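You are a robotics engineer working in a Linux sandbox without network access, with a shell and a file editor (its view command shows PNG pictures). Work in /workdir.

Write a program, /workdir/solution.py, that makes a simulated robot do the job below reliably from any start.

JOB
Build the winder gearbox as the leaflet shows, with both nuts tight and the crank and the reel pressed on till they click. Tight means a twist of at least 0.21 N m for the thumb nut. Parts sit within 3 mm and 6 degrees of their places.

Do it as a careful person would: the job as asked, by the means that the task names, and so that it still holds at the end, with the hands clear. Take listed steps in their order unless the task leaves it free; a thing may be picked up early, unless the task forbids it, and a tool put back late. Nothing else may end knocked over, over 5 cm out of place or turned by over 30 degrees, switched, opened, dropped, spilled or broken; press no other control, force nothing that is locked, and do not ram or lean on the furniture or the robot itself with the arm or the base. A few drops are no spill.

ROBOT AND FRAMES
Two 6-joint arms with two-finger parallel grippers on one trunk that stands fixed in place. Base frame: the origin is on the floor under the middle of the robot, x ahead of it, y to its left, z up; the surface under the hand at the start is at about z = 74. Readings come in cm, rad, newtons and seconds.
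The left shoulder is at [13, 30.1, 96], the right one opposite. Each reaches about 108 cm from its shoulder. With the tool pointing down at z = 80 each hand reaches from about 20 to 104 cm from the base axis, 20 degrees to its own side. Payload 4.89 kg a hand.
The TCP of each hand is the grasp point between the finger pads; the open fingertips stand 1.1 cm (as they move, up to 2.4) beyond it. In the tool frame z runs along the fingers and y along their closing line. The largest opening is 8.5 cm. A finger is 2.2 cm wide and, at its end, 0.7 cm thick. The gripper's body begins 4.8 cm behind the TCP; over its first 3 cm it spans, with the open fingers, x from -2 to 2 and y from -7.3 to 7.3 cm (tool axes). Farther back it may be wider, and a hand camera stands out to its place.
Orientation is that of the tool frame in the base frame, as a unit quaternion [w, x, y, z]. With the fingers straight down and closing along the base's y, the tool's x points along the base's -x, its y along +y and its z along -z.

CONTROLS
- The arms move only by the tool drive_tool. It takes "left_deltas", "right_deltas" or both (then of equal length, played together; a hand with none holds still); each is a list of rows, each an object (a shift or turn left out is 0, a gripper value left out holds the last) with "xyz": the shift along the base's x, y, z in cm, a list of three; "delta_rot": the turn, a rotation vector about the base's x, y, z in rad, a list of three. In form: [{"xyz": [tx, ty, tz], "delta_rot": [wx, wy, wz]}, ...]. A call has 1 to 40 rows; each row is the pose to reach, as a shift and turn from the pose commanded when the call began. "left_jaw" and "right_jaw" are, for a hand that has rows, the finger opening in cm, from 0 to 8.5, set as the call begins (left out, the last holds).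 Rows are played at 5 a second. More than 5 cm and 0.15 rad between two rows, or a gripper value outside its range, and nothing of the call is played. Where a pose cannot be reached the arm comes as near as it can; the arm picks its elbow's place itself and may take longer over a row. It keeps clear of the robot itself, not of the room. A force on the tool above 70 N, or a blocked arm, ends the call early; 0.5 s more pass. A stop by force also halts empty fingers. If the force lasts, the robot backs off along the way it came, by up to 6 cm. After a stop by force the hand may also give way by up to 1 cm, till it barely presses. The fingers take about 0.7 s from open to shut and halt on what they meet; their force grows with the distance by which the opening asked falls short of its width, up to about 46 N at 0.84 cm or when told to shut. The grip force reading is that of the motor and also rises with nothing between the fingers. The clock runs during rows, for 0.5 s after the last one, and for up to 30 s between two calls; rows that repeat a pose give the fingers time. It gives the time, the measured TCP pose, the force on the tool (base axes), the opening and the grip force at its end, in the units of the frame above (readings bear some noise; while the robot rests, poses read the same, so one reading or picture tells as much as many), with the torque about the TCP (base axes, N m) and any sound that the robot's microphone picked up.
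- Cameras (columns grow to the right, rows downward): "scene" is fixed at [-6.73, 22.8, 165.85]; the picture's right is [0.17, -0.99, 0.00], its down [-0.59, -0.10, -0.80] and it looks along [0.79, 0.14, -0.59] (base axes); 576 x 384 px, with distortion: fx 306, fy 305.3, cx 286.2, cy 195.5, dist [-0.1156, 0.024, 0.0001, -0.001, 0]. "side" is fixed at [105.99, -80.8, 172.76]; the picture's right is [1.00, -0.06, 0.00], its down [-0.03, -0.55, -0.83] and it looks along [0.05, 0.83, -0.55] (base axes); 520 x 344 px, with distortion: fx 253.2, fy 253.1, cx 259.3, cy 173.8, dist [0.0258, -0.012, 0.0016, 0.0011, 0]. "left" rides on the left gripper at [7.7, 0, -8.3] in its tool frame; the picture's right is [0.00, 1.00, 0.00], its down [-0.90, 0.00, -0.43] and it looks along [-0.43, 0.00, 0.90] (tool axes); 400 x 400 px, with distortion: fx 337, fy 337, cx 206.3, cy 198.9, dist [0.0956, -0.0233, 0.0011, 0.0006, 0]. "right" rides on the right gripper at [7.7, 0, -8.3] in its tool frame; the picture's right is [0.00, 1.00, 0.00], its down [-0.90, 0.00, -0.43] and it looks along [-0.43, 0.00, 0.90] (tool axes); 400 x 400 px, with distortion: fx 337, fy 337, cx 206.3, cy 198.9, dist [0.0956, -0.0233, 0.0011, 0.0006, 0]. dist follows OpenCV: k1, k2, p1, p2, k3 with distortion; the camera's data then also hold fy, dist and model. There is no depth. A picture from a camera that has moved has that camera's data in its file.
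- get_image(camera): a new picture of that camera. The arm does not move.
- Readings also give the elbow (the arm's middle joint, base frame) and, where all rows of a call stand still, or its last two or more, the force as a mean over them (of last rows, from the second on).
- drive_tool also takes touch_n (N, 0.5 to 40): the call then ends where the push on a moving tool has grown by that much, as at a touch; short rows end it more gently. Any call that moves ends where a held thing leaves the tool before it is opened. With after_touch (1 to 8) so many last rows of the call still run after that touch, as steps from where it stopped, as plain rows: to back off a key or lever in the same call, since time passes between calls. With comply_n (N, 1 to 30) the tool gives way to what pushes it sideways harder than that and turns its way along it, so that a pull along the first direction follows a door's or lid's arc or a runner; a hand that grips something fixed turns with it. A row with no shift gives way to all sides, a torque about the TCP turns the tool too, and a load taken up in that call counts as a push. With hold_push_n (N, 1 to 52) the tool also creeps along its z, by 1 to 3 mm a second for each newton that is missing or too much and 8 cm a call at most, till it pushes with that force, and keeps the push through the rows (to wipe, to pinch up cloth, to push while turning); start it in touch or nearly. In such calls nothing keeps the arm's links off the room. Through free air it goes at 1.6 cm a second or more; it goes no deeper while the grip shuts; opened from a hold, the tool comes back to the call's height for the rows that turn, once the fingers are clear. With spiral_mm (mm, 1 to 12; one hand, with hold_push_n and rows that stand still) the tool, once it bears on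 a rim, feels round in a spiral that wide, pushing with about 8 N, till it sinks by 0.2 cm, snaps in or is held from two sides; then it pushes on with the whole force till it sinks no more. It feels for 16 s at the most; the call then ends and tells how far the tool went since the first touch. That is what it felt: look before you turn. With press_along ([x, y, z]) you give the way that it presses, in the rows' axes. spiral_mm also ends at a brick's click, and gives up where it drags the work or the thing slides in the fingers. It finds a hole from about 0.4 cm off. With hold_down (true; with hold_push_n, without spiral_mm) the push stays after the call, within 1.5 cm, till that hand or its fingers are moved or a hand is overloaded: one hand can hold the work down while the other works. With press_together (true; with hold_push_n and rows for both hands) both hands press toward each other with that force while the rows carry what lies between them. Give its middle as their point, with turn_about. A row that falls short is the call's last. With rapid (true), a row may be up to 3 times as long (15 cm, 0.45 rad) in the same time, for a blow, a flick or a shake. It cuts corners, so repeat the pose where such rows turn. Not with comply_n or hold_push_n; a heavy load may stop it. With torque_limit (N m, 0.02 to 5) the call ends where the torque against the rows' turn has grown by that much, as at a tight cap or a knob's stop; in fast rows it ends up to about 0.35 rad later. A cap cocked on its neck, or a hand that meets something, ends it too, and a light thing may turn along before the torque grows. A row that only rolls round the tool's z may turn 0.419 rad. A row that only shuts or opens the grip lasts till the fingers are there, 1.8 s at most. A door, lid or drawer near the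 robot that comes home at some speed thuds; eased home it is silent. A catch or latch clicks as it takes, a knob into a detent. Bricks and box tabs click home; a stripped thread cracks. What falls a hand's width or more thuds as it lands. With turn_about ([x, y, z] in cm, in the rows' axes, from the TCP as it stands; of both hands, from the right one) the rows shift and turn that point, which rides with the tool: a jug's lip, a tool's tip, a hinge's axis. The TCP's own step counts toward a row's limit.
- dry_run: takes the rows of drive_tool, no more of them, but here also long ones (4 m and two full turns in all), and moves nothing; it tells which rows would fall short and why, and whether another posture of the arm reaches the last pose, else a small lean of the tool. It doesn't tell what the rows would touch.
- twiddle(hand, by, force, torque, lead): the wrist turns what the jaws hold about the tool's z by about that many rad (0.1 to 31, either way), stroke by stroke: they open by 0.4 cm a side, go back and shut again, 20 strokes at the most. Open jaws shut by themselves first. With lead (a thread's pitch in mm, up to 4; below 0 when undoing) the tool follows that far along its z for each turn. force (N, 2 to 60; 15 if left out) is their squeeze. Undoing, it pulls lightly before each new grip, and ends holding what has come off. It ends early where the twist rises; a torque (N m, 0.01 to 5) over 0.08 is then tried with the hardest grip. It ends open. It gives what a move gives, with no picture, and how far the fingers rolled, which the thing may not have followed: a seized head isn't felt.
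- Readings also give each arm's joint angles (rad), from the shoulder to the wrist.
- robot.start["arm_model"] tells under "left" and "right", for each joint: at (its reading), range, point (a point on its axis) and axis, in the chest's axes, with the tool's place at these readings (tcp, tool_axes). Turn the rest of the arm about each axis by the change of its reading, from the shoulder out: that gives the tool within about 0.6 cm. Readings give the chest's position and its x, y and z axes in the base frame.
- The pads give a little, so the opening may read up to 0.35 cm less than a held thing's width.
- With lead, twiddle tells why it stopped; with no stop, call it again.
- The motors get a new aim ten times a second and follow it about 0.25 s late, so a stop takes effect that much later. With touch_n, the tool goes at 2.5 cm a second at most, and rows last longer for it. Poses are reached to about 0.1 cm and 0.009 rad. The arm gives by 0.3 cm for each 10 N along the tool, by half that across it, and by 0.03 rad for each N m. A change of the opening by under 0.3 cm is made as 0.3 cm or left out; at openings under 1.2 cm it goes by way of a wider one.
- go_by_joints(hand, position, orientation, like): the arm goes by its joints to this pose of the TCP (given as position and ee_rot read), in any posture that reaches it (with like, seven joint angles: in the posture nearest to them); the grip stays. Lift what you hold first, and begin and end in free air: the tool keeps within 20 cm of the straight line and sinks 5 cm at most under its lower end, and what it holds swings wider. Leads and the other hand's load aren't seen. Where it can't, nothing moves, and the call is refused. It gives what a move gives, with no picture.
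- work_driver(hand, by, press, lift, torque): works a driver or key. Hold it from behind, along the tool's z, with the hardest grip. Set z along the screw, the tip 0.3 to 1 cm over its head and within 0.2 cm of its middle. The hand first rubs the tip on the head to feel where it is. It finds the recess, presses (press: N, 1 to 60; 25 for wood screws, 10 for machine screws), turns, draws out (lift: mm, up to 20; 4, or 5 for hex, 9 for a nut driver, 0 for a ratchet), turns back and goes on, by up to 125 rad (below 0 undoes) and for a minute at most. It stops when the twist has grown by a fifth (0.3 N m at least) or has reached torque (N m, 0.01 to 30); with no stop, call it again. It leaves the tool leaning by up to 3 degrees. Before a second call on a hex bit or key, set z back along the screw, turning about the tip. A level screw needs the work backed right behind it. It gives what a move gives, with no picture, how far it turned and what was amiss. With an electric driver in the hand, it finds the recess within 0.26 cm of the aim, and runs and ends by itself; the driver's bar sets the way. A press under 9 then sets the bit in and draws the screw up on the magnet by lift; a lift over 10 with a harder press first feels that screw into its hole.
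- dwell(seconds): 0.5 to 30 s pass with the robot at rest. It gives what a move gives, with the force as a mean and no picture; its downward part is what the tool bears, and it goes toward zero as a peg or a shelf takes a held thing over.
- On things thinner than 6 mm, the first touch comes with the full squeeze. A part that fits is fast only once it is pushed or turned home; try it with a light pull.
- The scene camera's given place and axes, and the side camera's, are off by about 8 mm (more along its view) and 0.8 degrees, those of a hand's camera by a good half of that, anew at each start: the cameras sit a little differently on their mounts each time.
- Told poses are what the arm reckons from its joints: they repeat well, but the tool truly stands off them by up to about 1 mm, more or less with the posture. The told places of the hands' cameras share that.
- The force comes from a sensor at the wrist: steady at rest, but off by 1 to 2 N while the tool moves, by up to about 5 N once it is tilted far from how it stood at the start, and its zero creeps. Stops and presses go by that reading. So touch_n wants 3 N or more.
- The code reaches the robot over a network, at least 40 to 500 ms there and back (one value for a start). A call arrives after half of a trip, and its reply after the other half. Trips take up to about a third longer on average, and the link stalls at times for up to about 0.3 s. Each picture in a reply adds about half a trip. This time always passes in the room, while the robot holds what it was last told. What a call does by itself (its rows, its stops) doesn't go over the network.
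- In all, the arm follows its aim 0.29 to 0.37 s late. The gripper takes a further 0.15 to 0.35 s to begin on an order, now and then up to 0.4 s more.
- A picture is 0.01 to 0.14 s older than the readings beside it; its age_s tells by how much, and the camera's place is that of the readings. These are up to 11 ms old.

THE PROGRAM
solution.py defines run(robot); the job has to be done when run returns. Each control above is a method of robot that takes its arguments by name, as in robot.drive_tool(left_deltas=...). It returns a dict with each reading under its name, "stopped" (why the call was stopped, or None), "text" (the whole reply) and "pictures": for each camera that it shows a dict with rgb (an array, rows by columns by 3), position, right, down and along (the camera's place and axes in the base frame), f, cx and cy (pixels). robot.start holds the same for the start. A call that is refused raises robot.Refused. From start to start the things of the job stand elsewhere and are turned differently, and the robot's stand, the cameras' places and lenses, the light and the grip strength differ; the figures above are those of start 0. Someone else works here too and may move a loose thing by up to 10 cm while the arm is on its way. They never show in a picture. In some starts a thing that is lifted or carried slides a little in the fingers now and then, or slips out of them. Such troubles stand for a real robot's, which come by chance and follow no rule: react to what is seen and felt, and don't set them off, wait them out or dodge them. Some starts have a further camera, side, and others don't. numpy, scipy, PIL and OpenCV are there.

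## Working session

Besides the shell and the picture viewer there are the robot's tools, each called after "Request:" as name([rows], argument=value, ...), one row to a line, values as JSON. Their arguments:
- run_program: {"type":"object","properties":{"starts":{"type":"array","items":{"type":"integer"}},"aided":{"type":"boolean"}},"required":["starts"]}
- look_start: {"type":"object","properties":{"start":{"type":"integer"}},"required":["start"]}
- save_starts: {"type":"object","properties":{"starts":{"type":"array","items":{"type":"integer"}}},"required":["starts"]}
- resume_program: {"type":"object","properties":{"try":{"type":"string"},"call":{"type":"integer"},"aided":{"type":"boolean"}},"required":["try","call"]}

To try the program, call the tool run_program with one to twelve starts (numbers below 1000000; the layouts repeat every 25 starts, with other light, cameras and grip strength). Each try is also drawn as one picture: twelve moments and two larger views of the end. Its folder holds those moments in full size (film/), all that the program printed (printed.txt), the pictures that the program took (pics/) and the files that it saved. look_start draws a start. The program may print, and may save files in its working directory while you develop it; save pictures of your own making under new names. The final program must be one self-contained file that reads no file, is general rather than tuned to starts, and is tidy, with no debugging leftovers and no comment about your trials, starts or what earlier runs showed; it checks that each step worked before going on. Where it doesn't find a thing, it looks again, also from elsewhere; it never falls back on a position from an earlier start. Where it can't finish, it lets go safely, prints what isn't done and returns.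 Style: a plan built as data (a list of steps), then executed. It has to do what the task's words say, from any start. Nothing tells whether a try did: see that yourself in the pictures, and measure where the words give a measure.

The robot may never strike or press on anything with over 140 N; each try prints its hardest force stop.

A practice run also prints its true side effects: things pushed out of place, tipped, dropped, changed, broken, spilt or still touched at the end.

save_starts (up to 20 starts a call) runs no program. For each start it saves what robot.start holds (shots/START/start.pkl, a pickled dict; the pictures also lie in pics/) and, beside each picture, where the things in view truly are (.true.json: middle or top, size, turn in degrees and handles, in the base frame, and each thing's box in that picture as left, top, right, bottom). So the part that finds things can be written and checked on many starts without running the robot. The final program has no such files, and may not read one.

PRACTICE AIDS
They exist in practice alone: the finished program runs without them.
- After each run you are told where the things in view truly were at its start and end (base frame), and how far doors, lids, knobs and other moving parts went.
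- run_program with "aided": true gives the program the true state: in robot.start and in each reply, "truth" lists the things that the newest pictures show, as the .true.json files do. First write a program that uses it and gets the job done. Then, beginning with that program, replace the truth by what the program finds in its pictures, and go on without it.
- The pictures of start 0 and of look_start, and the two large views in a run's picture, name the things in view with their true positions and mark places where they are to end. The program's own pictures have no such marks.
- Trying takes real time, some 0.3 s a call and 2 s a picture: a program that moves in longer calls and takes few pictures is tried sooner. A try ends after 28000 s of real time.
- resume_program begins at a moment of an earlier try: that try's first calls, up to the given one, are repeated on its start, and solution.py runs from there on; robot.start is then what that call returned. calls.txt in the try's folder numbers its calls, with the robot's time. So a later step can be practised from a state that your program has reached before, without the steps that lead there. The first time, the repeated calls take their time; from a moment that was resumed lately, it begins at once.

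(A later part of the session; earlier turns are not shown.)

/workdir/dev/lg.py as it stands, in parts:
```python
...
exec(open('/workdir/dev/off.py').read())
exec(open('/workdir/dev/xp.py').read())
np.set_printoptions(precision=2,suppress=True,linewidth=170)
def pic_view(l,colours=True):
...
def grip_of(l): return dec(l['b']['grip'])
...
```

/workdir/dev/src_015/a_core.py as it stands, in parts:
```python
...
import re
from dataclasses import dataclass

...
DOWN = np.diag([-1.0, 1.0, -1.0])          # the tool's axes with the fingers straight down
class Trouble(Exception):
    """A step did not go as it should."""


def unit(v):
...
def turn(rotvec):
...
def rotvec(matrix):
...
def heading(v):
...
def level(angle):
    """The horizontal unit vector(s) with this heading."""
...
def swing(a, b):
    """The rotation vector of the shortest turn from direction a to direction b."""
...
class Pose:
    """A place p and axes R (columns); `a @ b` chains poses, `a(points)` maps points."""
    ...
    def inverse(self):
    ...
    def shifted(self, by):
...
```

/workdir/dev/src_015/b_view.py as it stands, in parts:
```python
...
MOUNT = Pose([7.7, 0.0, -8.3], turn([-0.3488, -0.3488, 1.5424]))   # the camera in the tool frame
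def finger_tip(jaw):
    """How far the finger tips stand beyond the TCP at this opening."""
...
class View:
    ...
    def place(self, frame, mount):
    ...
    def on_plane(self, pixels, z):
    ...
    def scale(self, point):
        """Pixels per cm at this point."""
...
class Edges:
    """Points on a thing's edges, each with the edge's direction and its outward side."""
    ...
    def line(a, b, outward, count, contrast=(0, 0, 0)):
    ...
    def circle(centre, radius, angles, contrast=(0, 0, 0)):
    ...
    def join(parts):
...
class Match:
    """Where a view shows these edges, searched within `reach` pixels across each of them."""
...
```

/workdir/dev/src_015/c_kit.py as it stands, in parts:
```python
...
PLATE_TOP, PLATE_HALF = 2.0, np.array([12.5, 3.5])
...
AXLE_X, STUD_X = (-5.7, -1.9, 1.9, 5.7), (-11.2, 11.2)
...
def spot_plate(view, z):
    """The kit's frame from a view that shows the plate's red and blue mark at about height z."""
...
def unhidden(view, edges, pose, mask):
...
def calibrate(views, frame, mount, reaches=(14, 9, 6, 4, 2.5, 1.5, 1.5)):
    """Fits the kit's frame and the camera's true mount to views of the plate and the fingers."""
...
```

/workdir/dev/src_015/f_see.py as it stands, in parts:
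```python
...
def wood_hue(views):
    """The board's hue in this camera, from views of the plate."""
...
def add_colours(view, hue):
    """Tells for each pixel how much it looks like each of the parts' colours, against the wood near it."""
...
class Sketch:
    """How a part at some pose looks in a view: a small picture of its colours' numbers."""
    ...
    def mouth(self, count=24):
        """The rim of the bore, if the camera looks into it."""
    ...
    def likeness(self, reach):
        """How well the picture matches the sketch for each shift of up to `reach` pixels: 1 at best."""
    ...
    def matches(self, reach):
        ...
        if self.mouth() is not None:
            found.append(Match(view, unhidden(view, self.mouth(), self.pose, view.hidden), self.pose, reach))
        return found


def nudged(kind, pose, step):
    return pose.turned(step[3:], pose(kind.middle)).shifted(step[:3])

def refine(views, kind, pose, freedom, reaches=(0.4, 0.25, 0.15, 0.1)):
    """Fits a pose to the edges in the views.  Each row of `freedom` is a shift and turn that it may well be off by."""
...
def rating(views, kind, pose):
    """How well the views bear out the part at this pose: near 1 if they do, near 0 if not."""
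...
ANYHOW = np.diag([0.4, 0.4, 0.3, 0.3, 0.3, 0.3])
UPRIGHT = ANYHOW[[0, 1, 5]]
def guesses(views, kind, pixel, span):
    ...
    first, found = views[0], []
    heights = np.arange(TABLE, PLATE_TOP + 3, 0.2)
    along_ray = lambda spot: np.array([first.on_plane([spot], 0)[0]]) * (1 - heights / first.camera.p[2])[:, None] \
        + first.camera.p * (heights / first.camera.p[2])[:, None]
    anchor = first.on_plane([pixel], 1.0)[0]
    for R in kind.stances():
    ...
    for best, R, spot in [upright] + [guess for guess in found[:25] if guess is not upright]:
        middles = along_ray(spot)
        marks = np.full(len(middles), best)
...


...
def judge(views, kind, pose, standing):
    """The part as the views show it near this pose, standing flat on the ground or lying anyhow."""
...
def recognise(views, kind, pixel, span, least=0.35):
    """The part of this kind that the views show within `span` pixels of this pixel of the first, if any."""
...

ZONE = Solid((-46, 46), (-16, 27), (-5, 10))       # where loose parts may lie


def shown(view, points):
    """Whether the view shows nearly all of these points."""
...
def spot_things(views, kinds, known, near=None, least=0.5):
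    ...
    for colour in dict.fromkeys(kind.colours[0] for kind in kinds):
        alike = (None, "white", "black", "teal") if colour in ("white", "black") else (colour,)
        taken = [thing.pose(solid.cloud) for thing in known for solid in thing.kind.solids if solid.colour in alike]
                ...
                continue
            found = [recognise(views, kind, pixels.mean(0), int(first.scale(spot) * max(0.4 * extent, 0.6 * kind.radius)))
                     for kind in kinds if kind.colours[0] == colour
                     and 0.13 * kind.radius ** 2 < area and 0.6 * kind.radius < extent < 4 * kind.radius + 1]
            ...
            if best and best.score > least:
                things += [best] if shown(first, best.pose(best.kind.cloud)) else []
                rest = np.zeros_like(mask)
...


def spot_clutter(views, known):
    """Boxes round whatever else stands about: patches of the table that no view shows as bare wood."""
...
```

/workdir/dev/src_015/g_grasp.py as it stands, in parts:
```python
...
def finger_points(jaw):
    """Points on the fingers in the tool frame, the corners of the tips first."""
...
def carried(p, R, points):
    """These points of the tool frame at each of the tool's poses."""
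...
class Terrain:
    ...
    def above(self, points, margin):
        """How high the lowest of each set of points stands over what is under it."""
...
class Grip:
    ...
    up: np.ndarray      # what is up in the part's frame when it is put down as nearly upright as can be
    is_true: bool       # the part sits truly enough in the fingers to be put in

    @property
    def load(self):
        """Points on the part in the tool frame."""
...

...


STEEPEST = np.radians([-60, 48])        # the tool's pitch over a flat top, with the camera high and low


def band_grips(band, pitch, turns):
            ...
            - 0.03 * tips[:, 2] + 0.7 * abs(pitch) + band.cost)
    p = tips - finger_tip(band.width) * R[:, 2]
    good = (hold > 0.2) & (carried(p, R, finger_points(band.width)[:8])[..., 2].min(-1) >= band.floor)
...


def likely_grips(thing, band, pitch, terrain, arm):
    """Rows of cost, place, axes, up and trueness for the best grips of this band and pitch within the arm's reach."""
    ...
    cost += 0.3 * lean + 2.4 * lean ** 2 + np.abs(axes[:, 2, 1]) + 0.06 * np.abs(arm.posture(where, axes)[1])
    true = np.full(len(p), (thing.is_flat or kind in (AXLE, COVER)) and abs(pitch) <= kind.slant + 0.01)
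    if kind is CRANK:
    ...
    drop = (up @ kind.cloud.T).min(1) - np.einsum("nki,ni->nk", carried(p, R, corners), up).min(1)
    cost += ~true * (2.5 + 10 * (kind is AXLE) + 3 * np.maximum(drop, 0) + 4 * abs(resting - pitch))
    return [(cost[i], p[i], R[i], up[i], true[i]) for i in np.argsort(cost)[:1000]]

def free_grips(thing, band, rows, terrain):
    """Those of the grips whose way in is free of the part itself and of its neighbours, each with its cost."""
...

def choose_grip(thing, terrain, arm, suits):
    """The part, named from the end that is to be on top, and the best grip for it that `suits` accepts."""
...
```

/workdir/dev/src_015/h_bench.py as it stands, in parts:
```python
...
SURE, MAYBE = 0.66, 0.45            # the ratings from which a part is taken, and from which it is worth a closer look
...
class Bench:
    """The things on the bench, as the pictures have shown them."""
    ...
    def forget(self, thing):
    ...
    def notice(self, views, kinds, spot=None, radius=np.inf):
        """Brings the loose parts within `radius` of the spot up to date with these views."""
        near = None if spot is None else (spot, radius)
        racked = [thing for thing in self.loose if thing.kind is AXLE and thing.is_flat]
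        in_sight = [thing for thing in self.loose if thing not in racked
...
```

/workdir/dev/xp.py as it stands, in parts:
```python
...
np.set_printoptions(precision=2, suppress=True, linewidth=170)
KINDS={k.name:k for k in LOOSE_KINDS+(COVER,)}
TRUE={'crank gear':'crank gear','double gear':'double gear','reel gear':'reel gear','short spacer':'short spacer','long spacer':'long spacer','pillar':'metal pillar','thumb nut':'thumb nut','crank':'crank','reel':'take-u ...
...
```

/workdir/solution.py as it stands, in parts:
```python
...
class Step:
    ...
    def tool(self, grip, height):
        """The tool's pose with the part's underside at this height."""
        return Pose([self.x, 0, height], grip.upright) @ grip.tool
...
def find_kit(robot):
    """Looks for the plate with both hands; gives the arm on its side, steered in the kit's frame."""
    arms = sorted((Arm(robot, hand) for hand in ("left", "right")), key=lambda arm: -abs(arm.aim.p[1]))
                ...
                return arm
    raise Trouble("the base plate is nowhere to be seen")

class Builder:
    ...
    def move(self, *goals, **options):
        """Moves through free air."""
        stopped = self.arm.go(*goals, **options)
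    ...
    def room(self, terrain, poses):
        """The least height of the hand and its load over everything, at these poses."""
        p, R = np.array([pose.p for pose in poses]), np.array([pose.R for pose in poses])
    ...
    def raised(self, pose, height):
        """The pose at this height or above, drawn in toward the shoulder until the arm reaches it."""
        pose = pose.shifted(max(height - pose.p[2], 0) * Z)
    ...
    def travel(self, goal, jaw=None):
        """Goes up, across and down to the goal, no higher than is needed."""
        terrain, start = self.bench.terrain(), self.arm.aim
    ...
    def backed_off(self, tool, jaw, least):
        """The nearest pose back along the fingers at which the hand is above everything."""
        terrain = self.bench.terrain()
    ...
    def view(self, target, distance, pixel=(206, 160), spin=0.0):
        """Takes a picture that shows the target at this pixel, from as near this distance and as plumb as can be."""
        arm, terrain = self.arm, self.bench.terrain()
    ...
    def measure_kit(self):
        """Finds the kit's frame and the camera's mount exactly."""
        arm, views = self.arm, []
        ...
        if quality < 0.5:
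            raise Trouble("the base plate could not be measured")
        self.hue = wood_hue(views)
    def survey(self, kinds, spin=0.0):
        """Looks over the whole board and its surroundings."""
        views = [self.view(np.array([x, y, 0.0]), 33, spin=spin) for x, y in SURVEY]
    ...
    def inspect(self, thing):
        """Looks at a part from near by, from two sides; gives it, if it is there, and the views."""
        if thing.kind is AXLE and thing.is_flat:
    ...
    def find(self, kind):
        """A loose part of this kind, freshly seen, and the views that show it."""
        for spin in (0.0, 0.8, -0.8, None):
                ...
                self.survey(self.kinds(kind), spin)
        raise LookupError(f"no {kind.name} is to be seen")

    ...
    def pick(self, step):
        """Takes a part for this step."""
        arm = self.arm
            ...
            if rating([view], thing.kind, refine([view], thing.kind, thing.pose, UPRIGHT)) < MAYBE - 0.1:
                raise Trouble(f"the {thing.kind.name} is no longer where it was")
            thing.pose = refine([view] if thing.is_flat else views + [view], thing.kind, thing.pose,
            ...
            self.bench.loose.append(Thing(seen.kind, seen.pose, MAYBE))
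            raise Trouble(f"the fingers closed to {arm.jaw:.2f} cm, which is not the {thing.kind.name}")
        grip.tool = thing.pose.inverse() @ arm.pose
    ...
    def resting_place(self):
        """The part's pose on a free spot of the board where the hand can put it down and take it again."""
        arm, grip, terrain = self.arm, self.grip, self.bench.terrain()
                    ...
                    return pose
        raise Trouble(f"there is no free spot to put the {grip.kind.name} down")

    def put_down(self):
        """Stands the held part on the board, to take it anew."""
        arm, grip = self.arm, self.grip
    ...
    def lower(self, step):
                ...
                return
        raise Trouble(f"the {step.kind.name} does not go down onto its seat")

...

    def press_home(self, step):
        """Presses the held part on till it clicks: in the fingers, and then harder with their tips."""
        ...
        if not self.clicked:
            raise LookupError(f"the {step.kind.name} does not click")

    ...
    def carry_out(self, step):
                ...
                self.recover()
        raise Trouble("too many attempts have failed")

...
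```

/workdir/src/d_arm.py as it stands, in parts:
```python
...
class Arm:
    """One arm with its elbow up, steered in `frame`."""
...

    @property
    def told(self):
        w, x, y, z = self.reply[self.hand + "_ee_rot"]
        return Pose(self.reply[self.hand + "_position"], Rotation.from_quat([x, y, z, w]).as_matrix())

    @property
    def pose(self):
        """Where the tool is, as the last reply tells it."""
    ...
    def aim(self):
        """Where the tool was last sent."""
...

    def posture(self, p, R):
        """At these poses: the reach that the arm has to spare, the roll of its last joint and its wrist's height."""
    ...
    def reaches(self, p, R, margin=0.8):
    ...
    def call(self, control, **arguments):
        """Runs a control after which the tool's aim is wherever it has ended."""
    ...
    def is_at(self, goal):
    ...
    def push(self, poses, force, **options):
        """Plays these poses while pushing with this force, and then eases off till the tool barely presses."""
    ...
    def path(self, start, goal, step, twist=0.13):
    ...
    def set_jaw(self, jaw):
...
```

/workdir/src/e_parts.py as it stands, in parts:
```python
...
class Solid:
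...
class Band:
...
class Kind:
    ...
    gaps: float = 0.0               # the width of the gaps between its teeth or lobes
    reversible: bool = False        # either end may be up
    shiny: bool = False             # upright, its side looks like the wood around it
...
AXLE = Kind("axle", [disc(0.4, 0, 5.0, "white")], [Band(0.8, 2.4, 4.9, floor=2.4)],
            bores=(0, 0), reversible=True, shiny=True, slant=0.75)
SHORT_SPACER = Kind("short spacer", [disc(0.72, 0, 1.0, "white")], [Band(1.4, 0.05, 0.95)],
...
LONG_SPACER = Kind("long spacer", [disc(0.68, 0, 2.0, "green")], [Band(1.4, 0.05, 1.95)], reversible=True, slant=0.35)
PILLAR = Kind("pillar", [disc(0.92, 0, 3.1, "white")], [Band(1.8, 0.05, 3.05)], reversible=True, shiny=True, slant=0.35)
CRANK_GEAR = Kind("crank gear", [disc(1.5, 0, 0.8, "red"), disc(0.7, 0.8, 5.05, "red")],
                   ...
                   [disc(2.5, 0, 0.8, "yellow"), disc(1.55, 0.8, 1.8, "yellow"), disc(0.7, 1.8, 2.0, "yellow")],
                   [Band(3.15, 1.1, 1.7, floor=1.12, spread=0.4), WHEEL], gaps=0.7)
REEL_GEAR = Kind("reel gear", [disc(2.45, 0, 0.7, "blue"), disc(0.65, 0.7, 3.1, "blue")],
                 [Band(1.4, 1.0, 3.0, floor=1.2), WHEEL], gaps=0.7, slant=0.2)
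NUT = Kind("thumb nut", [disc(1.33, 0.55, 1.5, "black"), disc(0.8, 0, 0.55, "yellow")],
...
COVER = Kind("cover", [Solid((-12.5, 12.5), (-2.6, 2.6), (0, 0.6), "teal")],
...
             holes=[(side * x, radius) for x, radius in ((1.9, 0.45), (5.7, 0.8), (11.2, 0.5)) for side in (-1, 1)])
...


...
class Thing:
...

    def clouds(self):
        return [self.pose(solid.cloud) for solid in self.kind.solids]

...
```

View /workdir/dev/a.png

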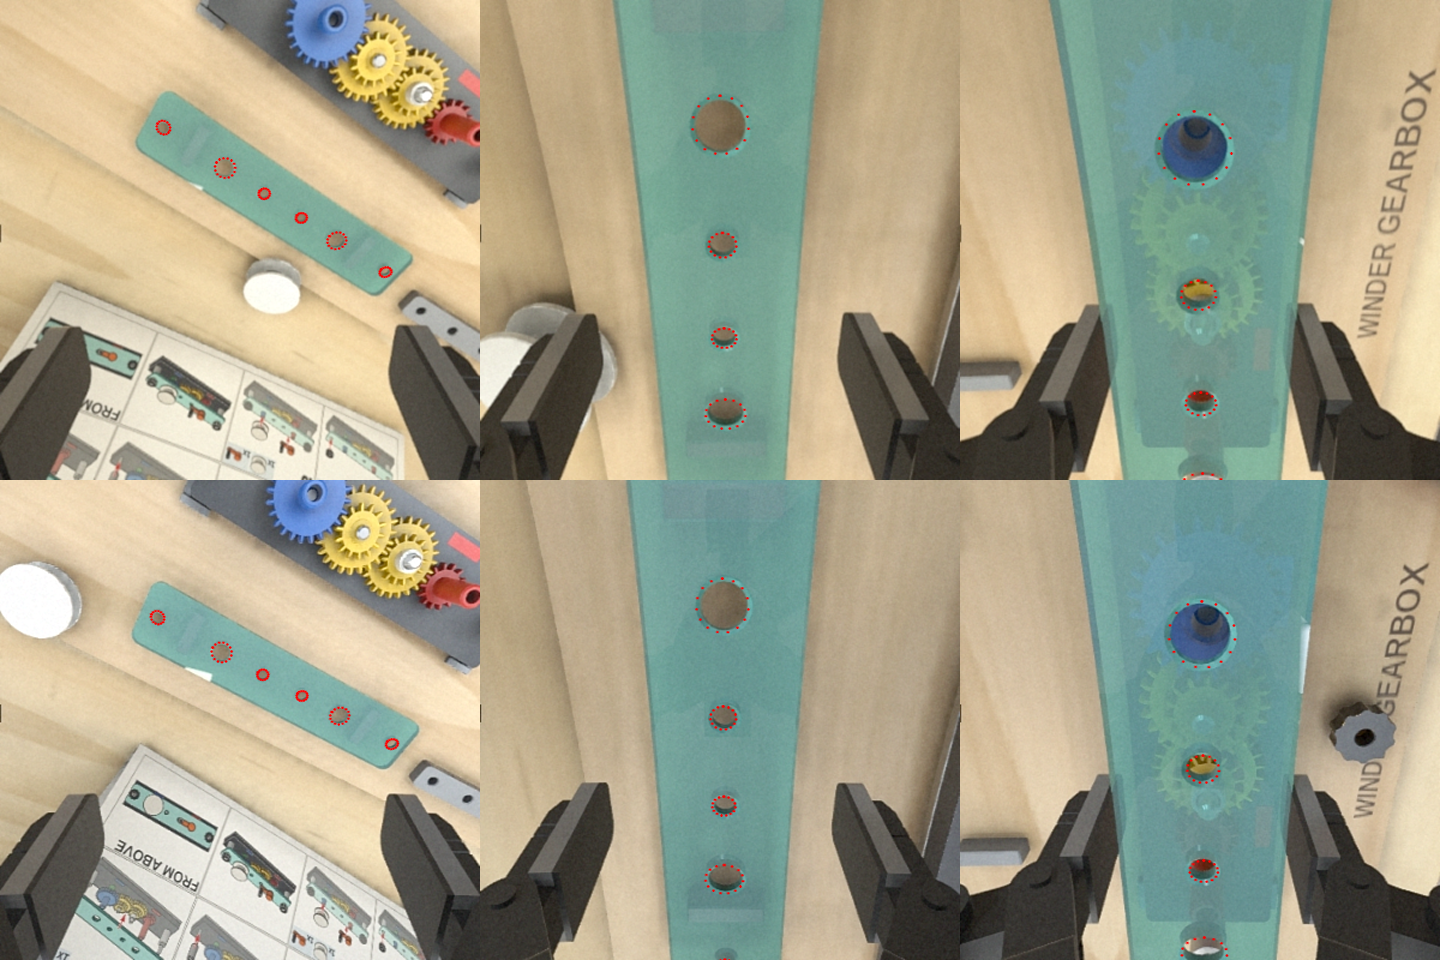

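```bash
cd /workdir; python3 - <<'E'
p='/workdir/src/e_parts.py'; s=open(p).read()
s=s.replace("((1.9, 0.45), (5.7, 0.8), (11.2, 0.5))","((1.9, 0.44), (5.7, 0.75), (11.2, 0.48))")
s=s.replace('''             [Band(5.2, -0.25, 0.6, spread=0.7, is_round=False)], bores=(0, 0),
             holes=[''','''             [Band(5.2, -0.25, 0.6, spread=0.7, frame=Pose(x * X), is_round=False, cost=0.3 * abs(x))
              for x in (0, -2, 2, -3.5)], bores=(0, 0),
             holes=[''')
s=s.replace("shiny=True, slant=0.75)","shiny=True, slant=0.35)")
s=s.replace("LOOSE_KINDS = (CRANK_GEAR, DOUBLE_GEAR, REEL_GEAR, SHORT_SPACER, LONG_SPACER, PILLAR, NUT, CRANK, REEL, AXLE, COVER)\n","")
open(p,'w').write(s)

p='/workdir/src/f_see.py'; s=open(p).read()
s=s.replace('''            found.append(Match(view, unhidden(view, self.mouth(), self.pose, view.hidden), self.pose, reach))
        return found
''','''            found.append(Match(view, unhidden(view, self.mouth(), self.pose, view.hidden), self.pose, reach))
        for x, radius in self.kind.holes:
            rim = Edges.circle([x, 0, self.kind.height], radius, np.linspace(0, 2 * np.pi, 16, endpoint=False))
            found.append(Match(view, unhidden(view, rim, self.pose, view.hidden), self.pose, reach))
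        return found
''')
s=s.replace('''    heights = np.arange(TABLE, PLATE_TOP + 3, 0.2)
    along_ray = lambda spot: np.array([first.on_plane([spot], 0)[0]]) * (1 - heights / first.camera.p[2])[:, None] \\
        + first.camera.p * (heights / first.camera.p[2])[:, None]
''','''    heights = np.arange(TABLE, PLATE_TOP + 3, 0.2)
''')
s=s.replace("middles = along_ray(spot)","middles = first.on_plane([spot], heights[:, None])")
s=s.replace('''ZONE = Solid(''','''def recognise_cover(views, pixels):
    """The cover, from the patch of its colour in the first view."""
    centre, size, angle = cv2.minAreaRect(np.float32(views[0].on_plane(pixels, 1.2)[:, :2]))
    pose = Pose([*centre, 0.8], turn(np.radians(angle + 90 * (size[1] > size[0])) * Z))
    tilted = refine(views, COVER, pose, ANYHOW, (1.0, 0.7, 0.5))
    things = judge(views, COVER, pose, True), judge(views, COVER, tilted, True), judge(views, COVER, tilted, False)
    return max(things, key=lambda thing: thing.score)


def has_slid(view, kind, pose):
    """Whether the picture shows that the part between the fingers is not at this pose."""
    across, closing, along = view.tool.R.T
    freedom = np.array([[*(0.3 * across), 0, 0, 0], [*(0.05 * closing), 0, 0, 0], [*(0.3 * along), 0, 0, 0],
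                        [0, 0, 0, *(0.15 * closing)]])
    fitted, ends = refine([view], kind, pose, freedom), [0 * Z, kind.height * Z]
    return np.linalg.norm(fitted(ends) - pose(ends), axis=1).max(), rating([view], kind, fitted)


ZONE = Solid(''')
s=s.replace('''alike = (None, "white", "black", "teal") if colour in ("white", "black") else (colour,)''','''alike = GREYS if colour in GREYS else (colour,)''')
s=s.replace('''       # where loose parts may lie
''','''       # where loose parts may lie
GREYS = (None, "white", "black", "teal")            # colours that a picture does not tell well apart
''')
s=s.replace('''            found = [recognise(views, kind, pixels.mean(0), int(first.scale(spot) * max(0.4 * extent, 0.6 * kind.radius)))
''','''            found = [recognise_cover(views, pixels) if kind is COVER else
                     recognise(views, kind, pixels.mean(0), int(first.scale(spot) * max(0.4 * extent, 0.6 * kind.radius)))
''')
s=s.replace("things += [best] if shown(first, best.pose(best.kind.cloud)) else []","things += [best] if best.kind is COVER or shown(first, best.pose(best.kind.cloud)) else []")
open(p,'w').write(s)

p='/workdir/src/g_grasp.py'; s=open(p).read()
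s=s.replace('''    is_true: bool       # the part sits truly enough in the fingers to be put in
''','''    is_true: bool       # the part sits truly enough in the fingers to be put in
    is_rough: bool = False      # the part will shift as the fingers close
''')
s=s.replace("(thing.is_flat or kind in (AXLE, COVER))","(thing.is_flat or kind is COVER)").replace("2.5 + 10 * (kind is AXLE) + 3","2.5 + 3")
s=s.replace("def free_grips(thing, band, rows, terrain):","def free_grips(thing, width, rows, terrain):")
a=s.index("def free_grips"); b=s.index("def choose_grip")
s=s[:a]+s[a:b].replace("band.width","width")+'''def rough_grips(thing, terrain, arm):
    """Grips, with their costs, that pinch the part anyhow, to lay it down where there is more room."""
    kind, pose, rows = thing.kind, thing.pose, {}
    body = kind.middle if kind.is_round else kind.solids[0].middle
    for lean in [0 * X] + [angle * level(a) for angle in (0.3, 0.6) for a in np.arange(0, 6.2, np.pi / 4)]:
        for axes in (tool_axes(spin, lean) for spin in np.arange(0, 6.2, np.pi / 8)):
            R = pose.R.T @ axes
            skin = (kind.skin - body) @ R
            width = np.ceil(8 * np.abs(skin[np.abs(skin[:, 0]) < 1.1, 1]).max(initial=0.3)) / 4
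            for depth in (1.0, 0.7, 0.4, 0.2):
                p = body + (depth - finger_tip(min(width, 7))) * R[:, 2]
                cost = ROUGH + np.linalg.norm(lean) + 0.5 * width + 2 * (1 - depth) + abs(axes[2, 1])
                if width < 7 and arm.reaches(pose(p), axes):
                    rows.setdefault(width, []).append((cost, p, R, Z @ pose.R, False))
    return [(cost, replace(grip, is_rough=True))
            for width in rows for cost, grip in free_grips(thing, width, rows[width], terrain)]


def choose_grip(thing, terrain, arm, surcharge):
    """The part, named from the end that is to be on top, and its cheapest grip."""
    best = (np.inf, None, None)

    def consider(way_up, grips):
        nonlocal best
        for cost, grip in sorted(grips, key=lambda row: row[0]):
            if cost < best[0]:
                best = min(best, (cost + surcharge(way_up, grip), way_up, grip), key=lambda row: row[0])

    for way_up in [thing, thing.flipped()] if thing.kind.reversible and thing.pose.tilt > 0.5 else [thing]:
        for band in thing.kind.bands:
            tilt = (way_up.pose @ band.frame).tilt
            rows = sorted((row for pitch in np.radians(np.arange(-180, 180, 10)) if abs(abs(pitch) - tilt) < 1.1
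                           for row in likely_grips(way_up, band, pitch, terrain, arm)), key=lambda row: row[0])
            while rows and rows[0][0] < best[0]:
                consider(way_up, free_grips(way_up, band.width, rows[:300], terrain))
                rows = rows[300:]
    if best[0] > ROUGH:
        consider(thing, rough_grips(thing, terrain, arm))
    if best[2] is None:
        raise Trouble(f"the fingers cannot get at the {thing.kind.name}")
    return best[1:]


'''
s=s.replace('''with the camera high and low
''','''with the camera high and low
ROUGH = 11.0                            # the least cost of a rough grip
''')
open(p,'w').write(s)

p='/workdir/src/a_core.py'; s=open(p).read()
s=s.replace("from dataclasses import dataclass","from dataclasses import dataclass, replace")
s=s.replace('''    """A step did not go as it should."""
''','''    """A step did not go as it should; it may be tried again."""


class Failure(Exception):
    """The job cannot be finished."""
''')
open(p,'w').write(s)
p='/workdir/dev/xp.py'; s=open(p).read()
s=s.replace("LOOSE_KINDS+(COVER,)","(CRANK_GEAR, DOUBLE_GEAR, REEL_GEAR, SHORT_SPACER, LONG_SPACER, PILLAR, NUT, CRANK, REEL, AXLE, COVER)")
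open(p,'w').write(s)
E
cat > src/i_build.py <<'E'
# ---------------------------------------------------------------- the work

@dataclass(eq=False)
class Step:
    """Something to be done, by the builder's method `action`, with a part on the plate's middle line."""
    action: str
    kind: Kind
    x: float
    seat: float                 # the height of the part's underside when it has been lowered
    entry: float = None         # and when it meets its hole or shaft

    def __str__(self):
        return f"{self.action.replace('_', ' ')} the {self.kind.name} at x = {self.x:+.1f} cm"

    def tool(self, grip, height):
        """The tool's pose with the part's underside at this height."""
        return Pose([self.x, 0, height], grip.upright) @ grip.tool


SCOUTING = ((0, 0, 0), (0, -0.35, 0), (0.4, 0, 0), (-0.4, 0, 0), (0, 0.3, 0))      # leans of the hand
PLATE_VIEWS = ((-1.57, 0.0, 30, 8.5), (-1.57, 0.35, 26, 2.0), (0.0, -0.26, 25, 4.0), (1.57, 0.0, 25, 8.5))
SURVEY = ((-32, -4), (-32, 10), (-11, 16), (-11, -4), (11, -4), (11, 16), (31, 14), (31, -4))
# Rounds of a search: the camera's spin in a new survey, the rating worth a closer look, and the rating to be reached.
SEARCHES = ((None, 0.64, SURE), (0.0, MAYBE, SURE), (0.8, MAYBE, 0.6), (-0.8, MAYBE, 0.55))
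TIGHT, THREAD, THREAD_ANGLE = 0.3, 1.25, 37.5       # a nut's twist in N m, its pitch in mm, and its way down


def find_kit(robot):
    """Looks for the plate with both hands; gives the arm on its side, steered in the kit's frame."""
    arms = sorted((Arm(robot, hand) for hand in ("left", "right")), key=lambda arm: -abs(arm.aim.p[1]))
    for arm in arms:
        start, side = arm.aim, -arm.sign
        arm.go(start.shifted(max(106 - start.p[2], 0) * Z), Pose([45, 35 * side, 106], DOWN), settle=2)
    for lean in SCOUTING:
        for arm in arms:
            arm.go(Pose(arm.aim.p, turn(lean) @ DOWN), settle=2)
            frame = spot_plate(arm.look(), 77.0)
            if frame:
                arm = min(arms, key=lambda arm: np.linalg.norm(arm.hub - frame.p))
                arm.frame = frame
                return arm
    raise Failure("the base plate is nowhere to be seen")


class Builder:
    ATTEMPTS = 10

    def __init__(self, arm, plan):
        self.arm, self.bench = arm, Bench()
        self.unplaced = [step for step in plan if step.entry]
        self.hue = self.grip = None
        self.mislaid = None     # the part that is to be looked for if the hand turns out to be empty
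        self.tried = []         # the tool's poses at the grips made in this step
        self.alarms = 0         # how often a picture has shown in this step that the part has moved

    # ---- moving

    def move(self, *goals, **options):
        """Moves through free air."""
        stopped = self.arm.go(*goals, **options)
        if stopped:
            raise Trouble(f"a move was cut short ({stopped.split(';')[0]})")

    def room(self, terrain, poses):
        """The least height of the hand and its load over everything, at these poses."""
        p, R = np.array([pose.p for pose in poses]), np.array([pose.R for pose in poses])
        room = terrain.room(p, R, (self.arm.jaw,) if self.grip else (1.0, 4.5, 8.5), terrain.WIDE).min()
        return min(room, terrain.above(carried(p, R, self.grip.load), terrain.WIDE).min() - 0.7) if self.grip else room

    def raised(self, pose, height=-np.inf):
        """The pose at this height or above, drawn in toward the shoulder until the arm reaches it."""
        pose = pose.shifted(max(height - pose.p[2], 0) * Z)
        inward = level(heading(self.arm.hub - pose.p))
        while self.arm.posture(pose.p, pose.R)[0] < 0.5:
            pose = pose.shifted(0.2 * inward)
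        return pose

    def travel(self, goal, jaw=None):
        """Goes up, across and down to the goal, no higher than is needed."""
        terrain, start = self.bench.terrain(), self.arm.aim
        for height in np.arange(min(start.p[2], goal.p[2], 35), 36, 1.0):
            over_start, over_goal = self.raised(start, height), self.raised(goal, height)
            if self.room(terrain, [over_start] + self.arm.path(over_start, over_goal, 1.0)) > 1.0:
                break
        if over_start.p[2] > start.p[2] + 0.1:
            self.move(over_start, settle=0)
        self.move(over_goal, over_goal, goal, jaw=jaw, settle=2)
        if not self.arm.is_at(goal):
            raise Trouble("the arm fell short of its goal")

    def backed_off(self, tool, jaw, least):
        """The nearest pose back along the fingers at which the hand is above everything."""
        terrain = self.bench.terrain()
        for back in np.arange(least, 9, 0.5):
            pose = tool.shifted(-back * tool.axis)
            if terrain.room(pose.p, pose.R, (jaw,), terrain.LOOSE) > 0.6:
                break
        return self.raised(pose)

    def withdraw(self):
        """Draws the open fingers back."""
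        arm = self.arm
        self.move(self.raised(arm.aim.shifted(-arm.aim.axis)), step=0.5, settle=0)
        self.move(self.backed_off(arm.aim, arm.jaw, 2.0), step=1.5)

    # ---- looking

    def look(self):
        view = self.arm.look()
        add_colours(view, self.hue)
        return view

    def view(self, target, distance, pixel=(206, 160), spin=0.0):
        """Takes a picture that shows the target at this pixel, from as near this distance and as plumb as can be."""
        arm, terrain = self.arm, self.bench.terrain()
        outward = level(heading(target - arm.hub))
        ray = arm.mount.R @ unit([(pixel[0] - 206) / 337, (pixel[1] - 199) / 337, 1])
        for farther in np.arange(0, 14, 2):
            for lean in np.radians([*range(0, 50, 5), *range(-5, -40, -5)]):
                R = tool_axes(heading(-outward) + spin, lean * np.cross(outward, Z))
                pose = Pose(target - R @ (arm.mount.p + (distance + farther) * ray), R)
                if arm.reaches(pose.p, R, 1.5) and self.room(terrain, [pose]) > 2:
                    self.travel(pose, 8.5)
                    return self.look()
        return None

    def measure_kit(self):
        """Finds the kit's frame and the camera's mount exactly."""
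        arm, views = self.arm, []
        for spin, pitch, distance, jaw in PLATE_VIEWS:
            R = tool_axes(spin) @ turn(-pitch * Y)
            self.move(Pose(PLATE_TOP * Z - R @ (MOUNT.p + distance * MOUNT.axis), R), jaw=jaw, settle=2)
            views.append(arm.look())
            if len(views) == 1:
                arm.frame = arm.frame @ (spot_plate(views[0], PLATE_TOP) or Pose())
        frame, mount, quality = calibrate(views, arm.frame, MOUNT)
        if quality < 0.5:
            raise Trouble("the base plate could not be measured")
        arm.frame, arm.mount, self.hue = frame, mount, wood_hue(views)

    def kinds(self, wanted):
        """The kinds to look out for; the axles and the cover have their holders, unless one is being searched for."""
        left = dict.fromkeys(step.kind for step in self.unplaced)
        return [kind for kind in left if kind not in (AXLE, COVER) or kind is wanted]

    def survey(self, wanted=None, spin=0.0):
        """Looks over the whole board and its surroundings."""
        views = list(filter(None, (self.view(np.array([x, y, 0.0]), 33, spin=spin) for x, y in SURVEY)))
        for view in views:
            self.bench.notice([view], self.kinds(wanted))
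        self.bench.clutter = spot_clutter(views, [FIXTURES] + self.bench.fitted + self.bench.loose)

    def look_round(self, thing):
        """Looks over the surroundings of the place where a part has gone missing."""
        view = self.view(thing.middle * [1, 1, 0], 33)
        if view:
            self.bench.notice([view], self.kinds(thing.kind), thing.middle, 16.0)

    def inspect(self, thing, spin, sure):
        """Looks at a part from near by, from two sides; gives it, if it is there, and the views."""
        distance, apart = (34, 30) if thing.kind is COVER else (20, 100)
        views = [self.view(thing.middle, distance, (206 + side * apart, 170), spin) for side in (-1, 1)]
        if not all(views):
            return None, []
        self.bench.notice(views, self.kinds(thing.kind), thing.middle, 5.0)
        found = [other for other in self.bench.loose if other.kind is thing.kind and other.score > sure
                 and np.linalg.norm(other.middle - thing.middle) < 1.5]
        return (found[0] if found else None), views

    def find(self, kind):
        """A loose part of this kind, freshly seen, and the views that show it."""
        for spin, worth, sure in SEARCHES:
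            if spin is not None:
                self.survey(kind, spin)
            doubted = []
            for _ in range(6):
                rest = [thing for thing in self.bench.loose if thing.kind is kind and thing.score > worth
                        and all(np.linalg.norm(thing.middle - spot) > 1.5 for spot in doubted)]
                if not rest:
                    break
                likely = max(rest, key=lambda thing: min(thing.score, 0.75)
                             - 0.001 * np.linalg.norm(thing.middle - self.arm.aim.p))
                thing, views = (likely, []) if likely.is_racked else self.inspect(likely, spin or 0.0, sure)
                if thing:
                    return thing, views
                doubted.append(likely.middle)
                if likely.score > SURE:
                    self.look_round(likely)
        raise Failure(f"no {kind.name} is to be seen")

    def alarm(self, message):
        """Acts on what a picture seems to show, unless pictures keep crying wolf."""
        self.alarms += 1
        if self.alarms <= 3:
            raise Trouble(message)

    # ---- handling

    @property
    def is_holding(self):
        return self.grip is not None and self.arm.jaw > 0.3

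    @property
    def held(self):
        """The part in the fingers, where the grip puts it."""
        return Thing(self.grip.kind, self.arm.pose @ self.grip.tool.inverse())

    def pick(self, step):
        """Takes a part for this step."""
        arm = self.arm
        seen, views = self.find(step.kind)

        def surcharge(thing, grip):
            tool, places = thing.pose @ grip.tool, [step.tool(grip, height) for height in (step.seat, step.entry + 2)]
            if grip.is_true and not all(arm.reaches(place.p, place.R) for place in places):
                return np.inf
            return sum(2 * np.exp(-np.linalg.norm(rotvec(tool.R @ tried.R.T)) / 0.6)
                       for tried in self.tried if np.linalg.norm(tool.p - tried.p) < 3)

        thing, grip = choose_grip(seen, self.bench.terrain(seen), arm, surcharge)
        self.mislaid = seen
        self.tried.append(thing.pose @ grip.tool)
        self.travel(self.backed_off(thing.pose @ grip.tool, grip.opening, 3.0), grip.opening)
        view = self.look()
        if views:
            if rating([view], thing.kind, refine([view], thing.kind, thing.pose, UPRIGHT)) < MAYBE - 0.1:
                self.alarm(f"the {thing.kind.name} is no longer where it was")
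            elif thing.is_flat:
                thing.pose = refine([view], thing.kind, thing.pose, UPRIGHT)
            else:
                thing.pose = refine(views + [view], thing.kind, thing.pose, ANYHOW / 2)
        tool = thing.pose @ grip.tool
        self.move(self.raised(tool.shifted(-3 * tool.axis)), settle=0)
        arm.go(tool, step=0.5, touch_n=6)
        if np.linalg.norm(arm.pose.p - tool.p) > 0.3:
            raise Trouble(f"the fingers did not get down to the {thing.kind.name}")
        arm.set_jaw(0)
        if not (arm.jaw > 0.4 if grip.is_rough else -0.4 < arm.jaw - grip.width < 0.2):
            raise Trouble(f"the fingers closed to {arm.jaw:.2f} cm, which is not the {thing.kind.name}")
        self.bench.forget(seen)
        self.grip = replace(grip, tool=thing.pose.inverse() @ arm.pose, width=arm.jaw)
        self.move(self.raised(arm.aim, arm.aim.p[2] + 1.5), step=0.5, settle=0)

    def resting_place(self):
        """The part's pose on a free spot of the board where the hand can put it down and take it again."""
        arm, grip, terrain = self.arm, self.grip, self.bench.terrain()
        if grip.kind is COVER:
            return Pose(COVER_REST, grip.upright)
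        lean = turn(swing(grip.up, Z))
        lowest = min((grip.kind.cloud @ grip.up).min(), (grip.tool(finger_points(grip.width)) @ grip.up).min())
        spots = np.array([[x, y, 0] for x in np.arange(-28, 29, 2.0) for y in np.arange(-5, 14, 2.0)])
        things = [FIXTURES] + self.bench.fitted + self.bench.clutter + self.bench.loose
        free = np.min([thing.distance(spots + 0.5 * Z) for thing in things], 0)
        cost = -np.minimum(free, grip.kind.radius + 4) + 0.03 * np.linalg.norm(spots - arm.aim.p, axis=1)
        for spot in spots[np.argsort(cost)]:
            poses = [Pose(spot - lowest * Z - turn(a * Z) @ lean @ grip.kind.middle * [1, 1, 0], turn(a * Z) @ lean)
                     for a in np.arange(0, 6.2, np.pi / 8)]
            for pose in sorted(poses, key=lambda pose: np.linalg.norm(rotvec((pose @ grip.tool).R @ arm.aim.R.T))):
                tool = pose @ grip.tool
                way = np.array([tool.p - back * tool.axis + 0.15 * Z for back in (0, 1.5, 3, 4.5)])
                axes = np.array([tool.R] * len(way))
                if (arm.reaches(way, axes, 2).all() and arm.reaches(spot + 6 * Z, tool_axes(0), 2)
                        and terrain.room(way, axes, (grip.width, grip.opening), terrain.WIDE).min() > -0.1):
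                    return pose
        raise Trouble(f"there is no free spot to put the {grip.kind.name} down")

    def put_down(self):
        """Stands the held part on the board, to take it anew."""
        arm, grip = self.arm, self.grip
        tool = self.resting_place() @ grip.tool
        self.travel(self.raised(tool.shifted(2.5 * Z)))
        arm.go(tool.shifted(-0.5 * Z), step=0.25, touch_n=4)
        self.bench.loose.append(self.held)
        self.grip = self.mislaid = None
        arm.set_jaw(grip.opening)
        self.withdraw()

    def fetch(self, step):
        """Gets a part for this step truly into the fingers, standing it up first if it lies or leans."""
        for _ in range(4):
            self.pick(step)
            if self.grip.is_true:
                return
            self.put_down()
        raise Trouble(f"the {step.kind.name} will not stand upright")

    def lower(self, step):
        """Carries the held part over its place and lowers it to its seat."""
        arm, grip = self.arm, self.grip
        self.travel(step.tool(grip, step.entry + 1.8))
        view = self.look()
        if step.kind is not AXLE and has_slid(view, step.kind, view.tool @ grip.tool.inverse()):
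            self.alarm(f"the {step.kind.name} has slid in the fingers")
        arm.sounds.clear()
        arm.go(step.tool(grip, step.entry + 0.5), step=0.45, touch_n=5, settle=0)
        for attempt in range(4):
            arm.go(arm.aim.shifted((step.seat - 0.35 - self.held.pose.p[2]) * Z), step=0.2, touch_n=5)
            if self.is_down(step, 0.15):
                return
            if step.kind.meshes and self.held.pose.p[2] < step.seat + 1.2 and attempt != 2:
                self.mesh()
            else:
                arm.push([arm.aim] * 3, 15 if step.kind is AXLE else 10, spiral_mm=6 if attempt else 4,
                         press_along=(arm.frame.R @ -Z).tolist())
            if self.is_down(step, 0.7 if step.kind is AXLE and attempt else 0.15):
                return
            if np.hypot(*(self.held.pose.p - step.x * X)[:2]) > 0.8:
                break
        raise Trouble(f"the {step.kind.name} does not go down onto its seat")

    def is_down(self, step, slack):
        """Whether the part is on its seat, or has left the fingers when its shaft could guide it there."""
        height = self.held.pose.p[2]
        if not self.is_holding and height > step.entry - 0.5:
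            raise Trouble(f"the {step.kind.name} has slipped out of the fingers")
        return height < step.seat + slack or not self.is_holding

    def mesh(self):
        """Rocks a gear that stands on its neighbour's teeth, under a light push."""
        arm, middle = self.arm, self.held.pose.p
        angles = 0.15 * np.sin(np.linspace(0, 2 * np.pi, 17))
        arm.push([arm.aim.turned(angle * Z, middle) for angle in angles], 5)

    def let_go(self, step):
        """Leaves the part in its place."""
        grip, self.grip, self.mislaid = self.grip, None, None
        self.unplaced.remove(step)
        self.bench.fitted.append(Thing(grip.kind, Pose([step.x, 0, step.seat], grip.upright)))
        self.arm.set_jaw(grip.opening)
        self.withdraw()

    def twiddle(self, angle):
        """Turns the nut down, or up for an angle below 0; gives how far it went and whether it came to a stop."""
        arm, turned = self.arm, 0.0
        while turned < abs(angle):
            reply = arm.call("twiddle", hand=arm.hand, by=12.5 * np.sign(angle), force=15, torque=TIGHT,
                             lead=THREAD * np.sign(angle))
            if reply["stopped"]:
                return turned, reply["stopped"]
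            turned += 12.5
        return turned, None

    # ---- the actions of the plan

    def fit(self, step):
        if step in self.unplaced:
            self.fetch(step)
            self.lower(step)
            self.let_go(step)

    def screw_on(self, step):
        if step in self.unplaced:
            self.fetch(step)
            self.lower(step)
            turned, stopped = self.twiddle(2 * THREAD_ANGLE)
            if "torque" not in str(stopped) or turned < 0.6 * THREAD_ANGLE:
                self.twiddle(-turned - 25)
                self.arm.set_jaw(0)
                raise Trouble("the nut did not run down and come tight")
            self.let_go(step)

    def press_home(self, step):
        """Presses on the part with the finger tips, harder and harder, till it clicks."""
        arm = self.arm
        top = Pose([step.x, 0, step.seat + step.kind.solids[0].head[0, 2] + finger_tip(0)], tool_axes(0))
        for force in (22, 32, 42, 52):
            if arm.has_clicked:
                break
            self.travel(top.shifted(1.5 * Z), 0)
            arm.go(top.shifted(-0.3 * Z), step=0.3, touch_n=5)
            arm.push([arm.aim] * 12, force)
            self.move(arm.aim.shifted(1.5 * Z), step=0.75)
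        if not arm.has_clicked:
            raise Trouble(f"the {step.kind.name} does not click")

    def line_up(self, step):
        """Turns the crank, if need be, till its arm points at the reel."""
        arm, hub = self.arm, np.array([step.x, 0, step.seat])
        for _ in range(3):
            angle = crank_angle(self.view(hub + 2 * X, 17), hub)
            if abs(angle) < 0.04:
                return
            tool = Pose(hub + (0.35 + finger_tip(2.2)) * Z, tool_axes(angle))
            self.travel(tool.shifted(3.5 * Z), 4.0)
            self.move(tool, step=0.5, touch_n=6)
            arm.set_jaw(0)
            arm.go(Pose(tool.p, tool_axes(0)), settle=2, torque_limit=0.5)
            arm.set_jaw(4.0)
            self.withdraw()

    # ---- running the plan

    def recover(self):
        """After a mishap: puts down what the hand still holds, or else looks for what it has lost."""
        arm = self.arm
        if self.is_holding:
            self.move(self.raised(arm.aim, arm.aim.p[2] + 2), step=1.0)
            self.put_down()
            return
        if self.grip:
            self.mislaid, self.grip = self.held, None
        arm.set_jaw(arm.jaw + 1.5)
        self.withdraw()
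        if self.mislaid:
            mislaid, self.mislaid = self.mislaid, None
            mislaid.score = MAYBE + 0.01
            self.look_round(mislaid)

    def persist(self, name, action, *arguments):
        """Runs an action till it has gone through without a mishap."""
        self.tried, self.alarms = [], 0
        for attempt in range(self.ATTEMPTS):
            try:
                if attempt:
                    self.recover()
                return action(*arguments)
            except (Trouble, self.arm.robot.Refused) as trouble:
                print(f"{name}: {trouble}")
        raise Failure("too many attempts have failed")

    def stand_clear(self):
        """Puts down what the hand holds, and lifts it well away."""
        if self.grip:
            self.recover()
        self.move(self.raised(self.arm.aim, 25), jaw=self.arm.jaw)


A1, A2, A3, A4 = AXLE_X
PLAN = [
    *(Step("fit", AXLE, x, seat=0.8, entry=2.0) for x in AXLE_X),
    Step("fit", CRANK_GEAR, A1, seat=2.0, entry=5.8),
    Step("fit", SHORT_SPACER, A3, seat=2.0, entry=5.8),
    Step("fit", LONG_SPACER, A4, seat=2.0, entry=5.8),
    Step("fit", DOUBLE_GEAR, A2, seat=2.0, entry=5.8),
    Step("fit", DOUBLE_GEAR, A3, seat=3.0, entry=5.8),
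    Step("fit", SHORT_SPACER, A2, seat=4.0, entry=5.8),
    Step("fit", REEL_GEAR, A4, seat=4.0, entry=5.8),
    *(Step("fit", PILLAR, x, seat=2.0, entry=7.2) for x in STUD_X),
    Step("fit", COVER, 0.0, seat=5.1, entry=7.2),
    *(Step("screw_on", NUT, x, seat=6.45, entry=7.2) for x in STUD_X),
    Step("fit", CRANK, A1, seat=6.25, entry=7.1),
    Step("press_home", CRANK, A1, seat=6.1),
    Step("fit", REEL, A4, seat=6.25, entry=7.1),
    Step("press_home", REEL, A4, seat=6.1),
    Step("line_up", CRANK, A1, seat=6.1),
]


E
cat > src/z_run.py <<'E'
def run(robot):
    builder, to_do = None, list(PLAN)
    try:
        builder = Builder(find_kit(robot), PLAN)
        builder.persist("measure the kit", builder.measure_kit)
        builder.persist("look over the bench", builder.survey)
        while to_do:
            builder.persist(to_do[0], getattr(builder, to_do[0].action), to_do[0])
            to_do.pop(0)
        print("The gearbox is built.")
    except Failure as failure:
        print(f"Giving up: {failure}. Not done:", "; ".join(map(str, to_do)))
    if builder:
        try:
            builder.persist("stand clear", builder.stand_clear)
        except Failure:
            print("The hand could not be drawn clear.")
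E
python3 - <<'E'
p='/workdir/src/e_parts.py'; s=open(p).read()
s=s.replace('''    reversible: bool = False ''','''    meshes: bool = False            # its teeth must go between those of a gear that is there before it
    reversible: bool = False ''')
s=s.replace("WHEEL], gaps=0.7)","WHEEL], gaps=0.7, meshes=True)").replace("WHEEL], gaps=0.7, slant=0.2)","WHEEL], gaps=0.7, meshes=True, slant=0.2)")
s=s.replace('''    def clouds(self):
        return [self.pose''','''    @property
    def is_racked(self):
        """Whether it is an axle that has not been missed in its hole of the rack."""
        return self.kind is AXLE and self.score == 1 and RACK.distance(self.pose.p) < 0.1

    def clouds(self):
        return [self.pose''')
open(p,'w').write(s)
p='/workdir/src/h_bench.py'; s=open(p).read()
s=s.replace("if thing.kind is AXLE and thing.is_flat]","if thing.is_racked]")
open(p,'w').write(s)
p='/workdir/src/d_arm.py'; s=open(p).read()
s=s.replace('''    def posture(self''','''    @property
    def has_clicked(self):
        return self.sounds[-1:] in (["snap"], ["click"])

    def posture(self''')
open(p,'w').write(s)
p='/workdir/src/f_see.py'; s=open(p).read()
s=s.replace('''def has_slid(''','''def crank_angle(view, hub):
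    """The heading of the arm of the crank that stands at this place."""
    poses = [Pose(hub, turn(angle * Z)) for angle in np.arange(-np.pi, np.pi, 0.15)]
    best = max(poses, key=lambda pose: Sketch(view, CRANK, pose).likeness(3).max())
    return heading(refine([view], CRANK, best, UPRIGHT).R[:, 0])


def has_slid(''')
open(p,'w').write(s)
E
cat > dev/t_hand.py <<'E'
exec(open('/workdir/dev/lg.py').read())
import collections
R=collections.defaultdict(list)
for run in sorted(glob.glob('/workdir/runs/'+sys.argv[1])):
    run=run.split('/')[-1]
    for l in load(run):
        if 'lower' in l['name'] and l['b']['grip']:
            g=grip_of(l); k=g.kind
            if len(sys.argv)>2 and k.name not in sys.argv: continue
            v=pic_view(l); pose=v.tool@g.tool.inverse(); x,y,z=v.tool.R.T
            R[k.name].append([slide(v,k,q) for q in (pose,pose.shifted(.4*z),pose.shifted(.5*x),pose.shifted(-.5*x),pose.turned(.2*y,v.tool.p+1.5*z),pose.turned(-.2*y,v.tool.p+1.5*z),pose.shifted(1*z),pose.shifted(1*x))])
for k,rows in R.items():
    a=np.array(rows,float); print(k,len(a),'shift',np.percentile(a[:,0,0],[50,85,100]),'rating',np.percentile(a[:,0,1],[0,15,50]),'\n   moved: shift',np.median(a[:,1:,0],0),'rating',np.median(a[:,1:,1],0))
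E
sed -i 's/^def has_slid(view, kind, pose):/def slide(view, kind, pose):/' src/f_see.py; python3 dev/t_hand.py '015*'
```

```text
axle 32 shift [0.44 0.65 0.76] rating [0.11 0.25 0.34] 
   moved: shift [0.39 0.4  0.29 0.21 0.37 0.18 0.18] rating [ 0.31  0.26  0.28  0.37  0.24 -0.11 -0.11]
crank gear 9 shift [0.09 0.12 0.15] rating [0.17 0.58 0.61] 
   moved: shift [0.31 0.53 0.44 0.8  0.69 0.52 1.01] rating [0.61 0.52 0.59 0.61 0.61 0.24 0.3 ]
short spacer 16 shift [0.1  0.15 0.18] rating [0.32 0.34 0.44] 
   moved: shift [0.29 0.38 0.39 0.15 0.23 0.34 0.17] rating [0.44 0.23 0.43 0.42 0.44 0.04 0.05]
long spacer 8 shift [0.15 0.21 0.29] rating [0.62 0.64 0.67] 
   moved: shift [0.4  0.4  0.51 0.28 0.31 0.52 0.07] rating [ 0.67  0.66  0.67  0.66  0.67  0.2  -0.01]
double gear 17 shift [0.06 0.09 0.1 ] rating [0.65 0.67 0.68] 
   moved: shift [0.34 0.51 0.42 0.43 0.34 0.5  0.11] rating [0.67 0.68 0.67 0.68 0.67 0.43 0.17]
reel gear 8 shift [0.15 0.16 0.18] rating [0.55 0.55 0.56] 
   moved: shift [0.27 0.43 0.83 0.29 0.57 0.8  0.78] rating [0.54 0.56 0.36 0.56 0.55 0.18 0.22]
pillar 16 shift [0.06 0.09 0.12] rating [0.57 0.59 0.61] 
   moved: shift [0.34 0.37 0.38 0.36 0.31 0.35 0.25] rating [ 0.63  0.61  0.63  0.61  0.62 -0.03 -0.05]
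cover 8 shift [0.07 0.08 0.1 ] rating [0.61 0.64 0.64] 
   moved: shift [0.35 0.22 0.24 0.34 0.11 0.64 0.13] rating [0.64 0.59 0.56 0.52 0.64 0.53 0.55]
thumb nut 14 shift [0.1  0.14 0.2 ] rating [0.58 0.59 0.6 ] 
   moved: shift [0.49 0.44 0.39 0.2  0.23 0.17 0.36] rating [0.49 0.48 0.59 0.6  0.59 0.17 0.21]
crank 5 shift [0.26 0.43 0.43] rating [0.51 0.55 0.6 ] 
   moved: shift [0.28 0.61 0.48 0.35 0.7  0.79 0.48] rating [0.62 0.45 0.56 0.48 0.63 0.37 0.19]
reel 5 shift [0.06 0.06 0.07] rating [0.72 0.72 0.73] 
   moved: shift [0.36 0.51 0.5  0.29 0.27 0.53 0.23] rating [0.72 0.72 0.72 0.72 0.72 0.46 0.26]
```

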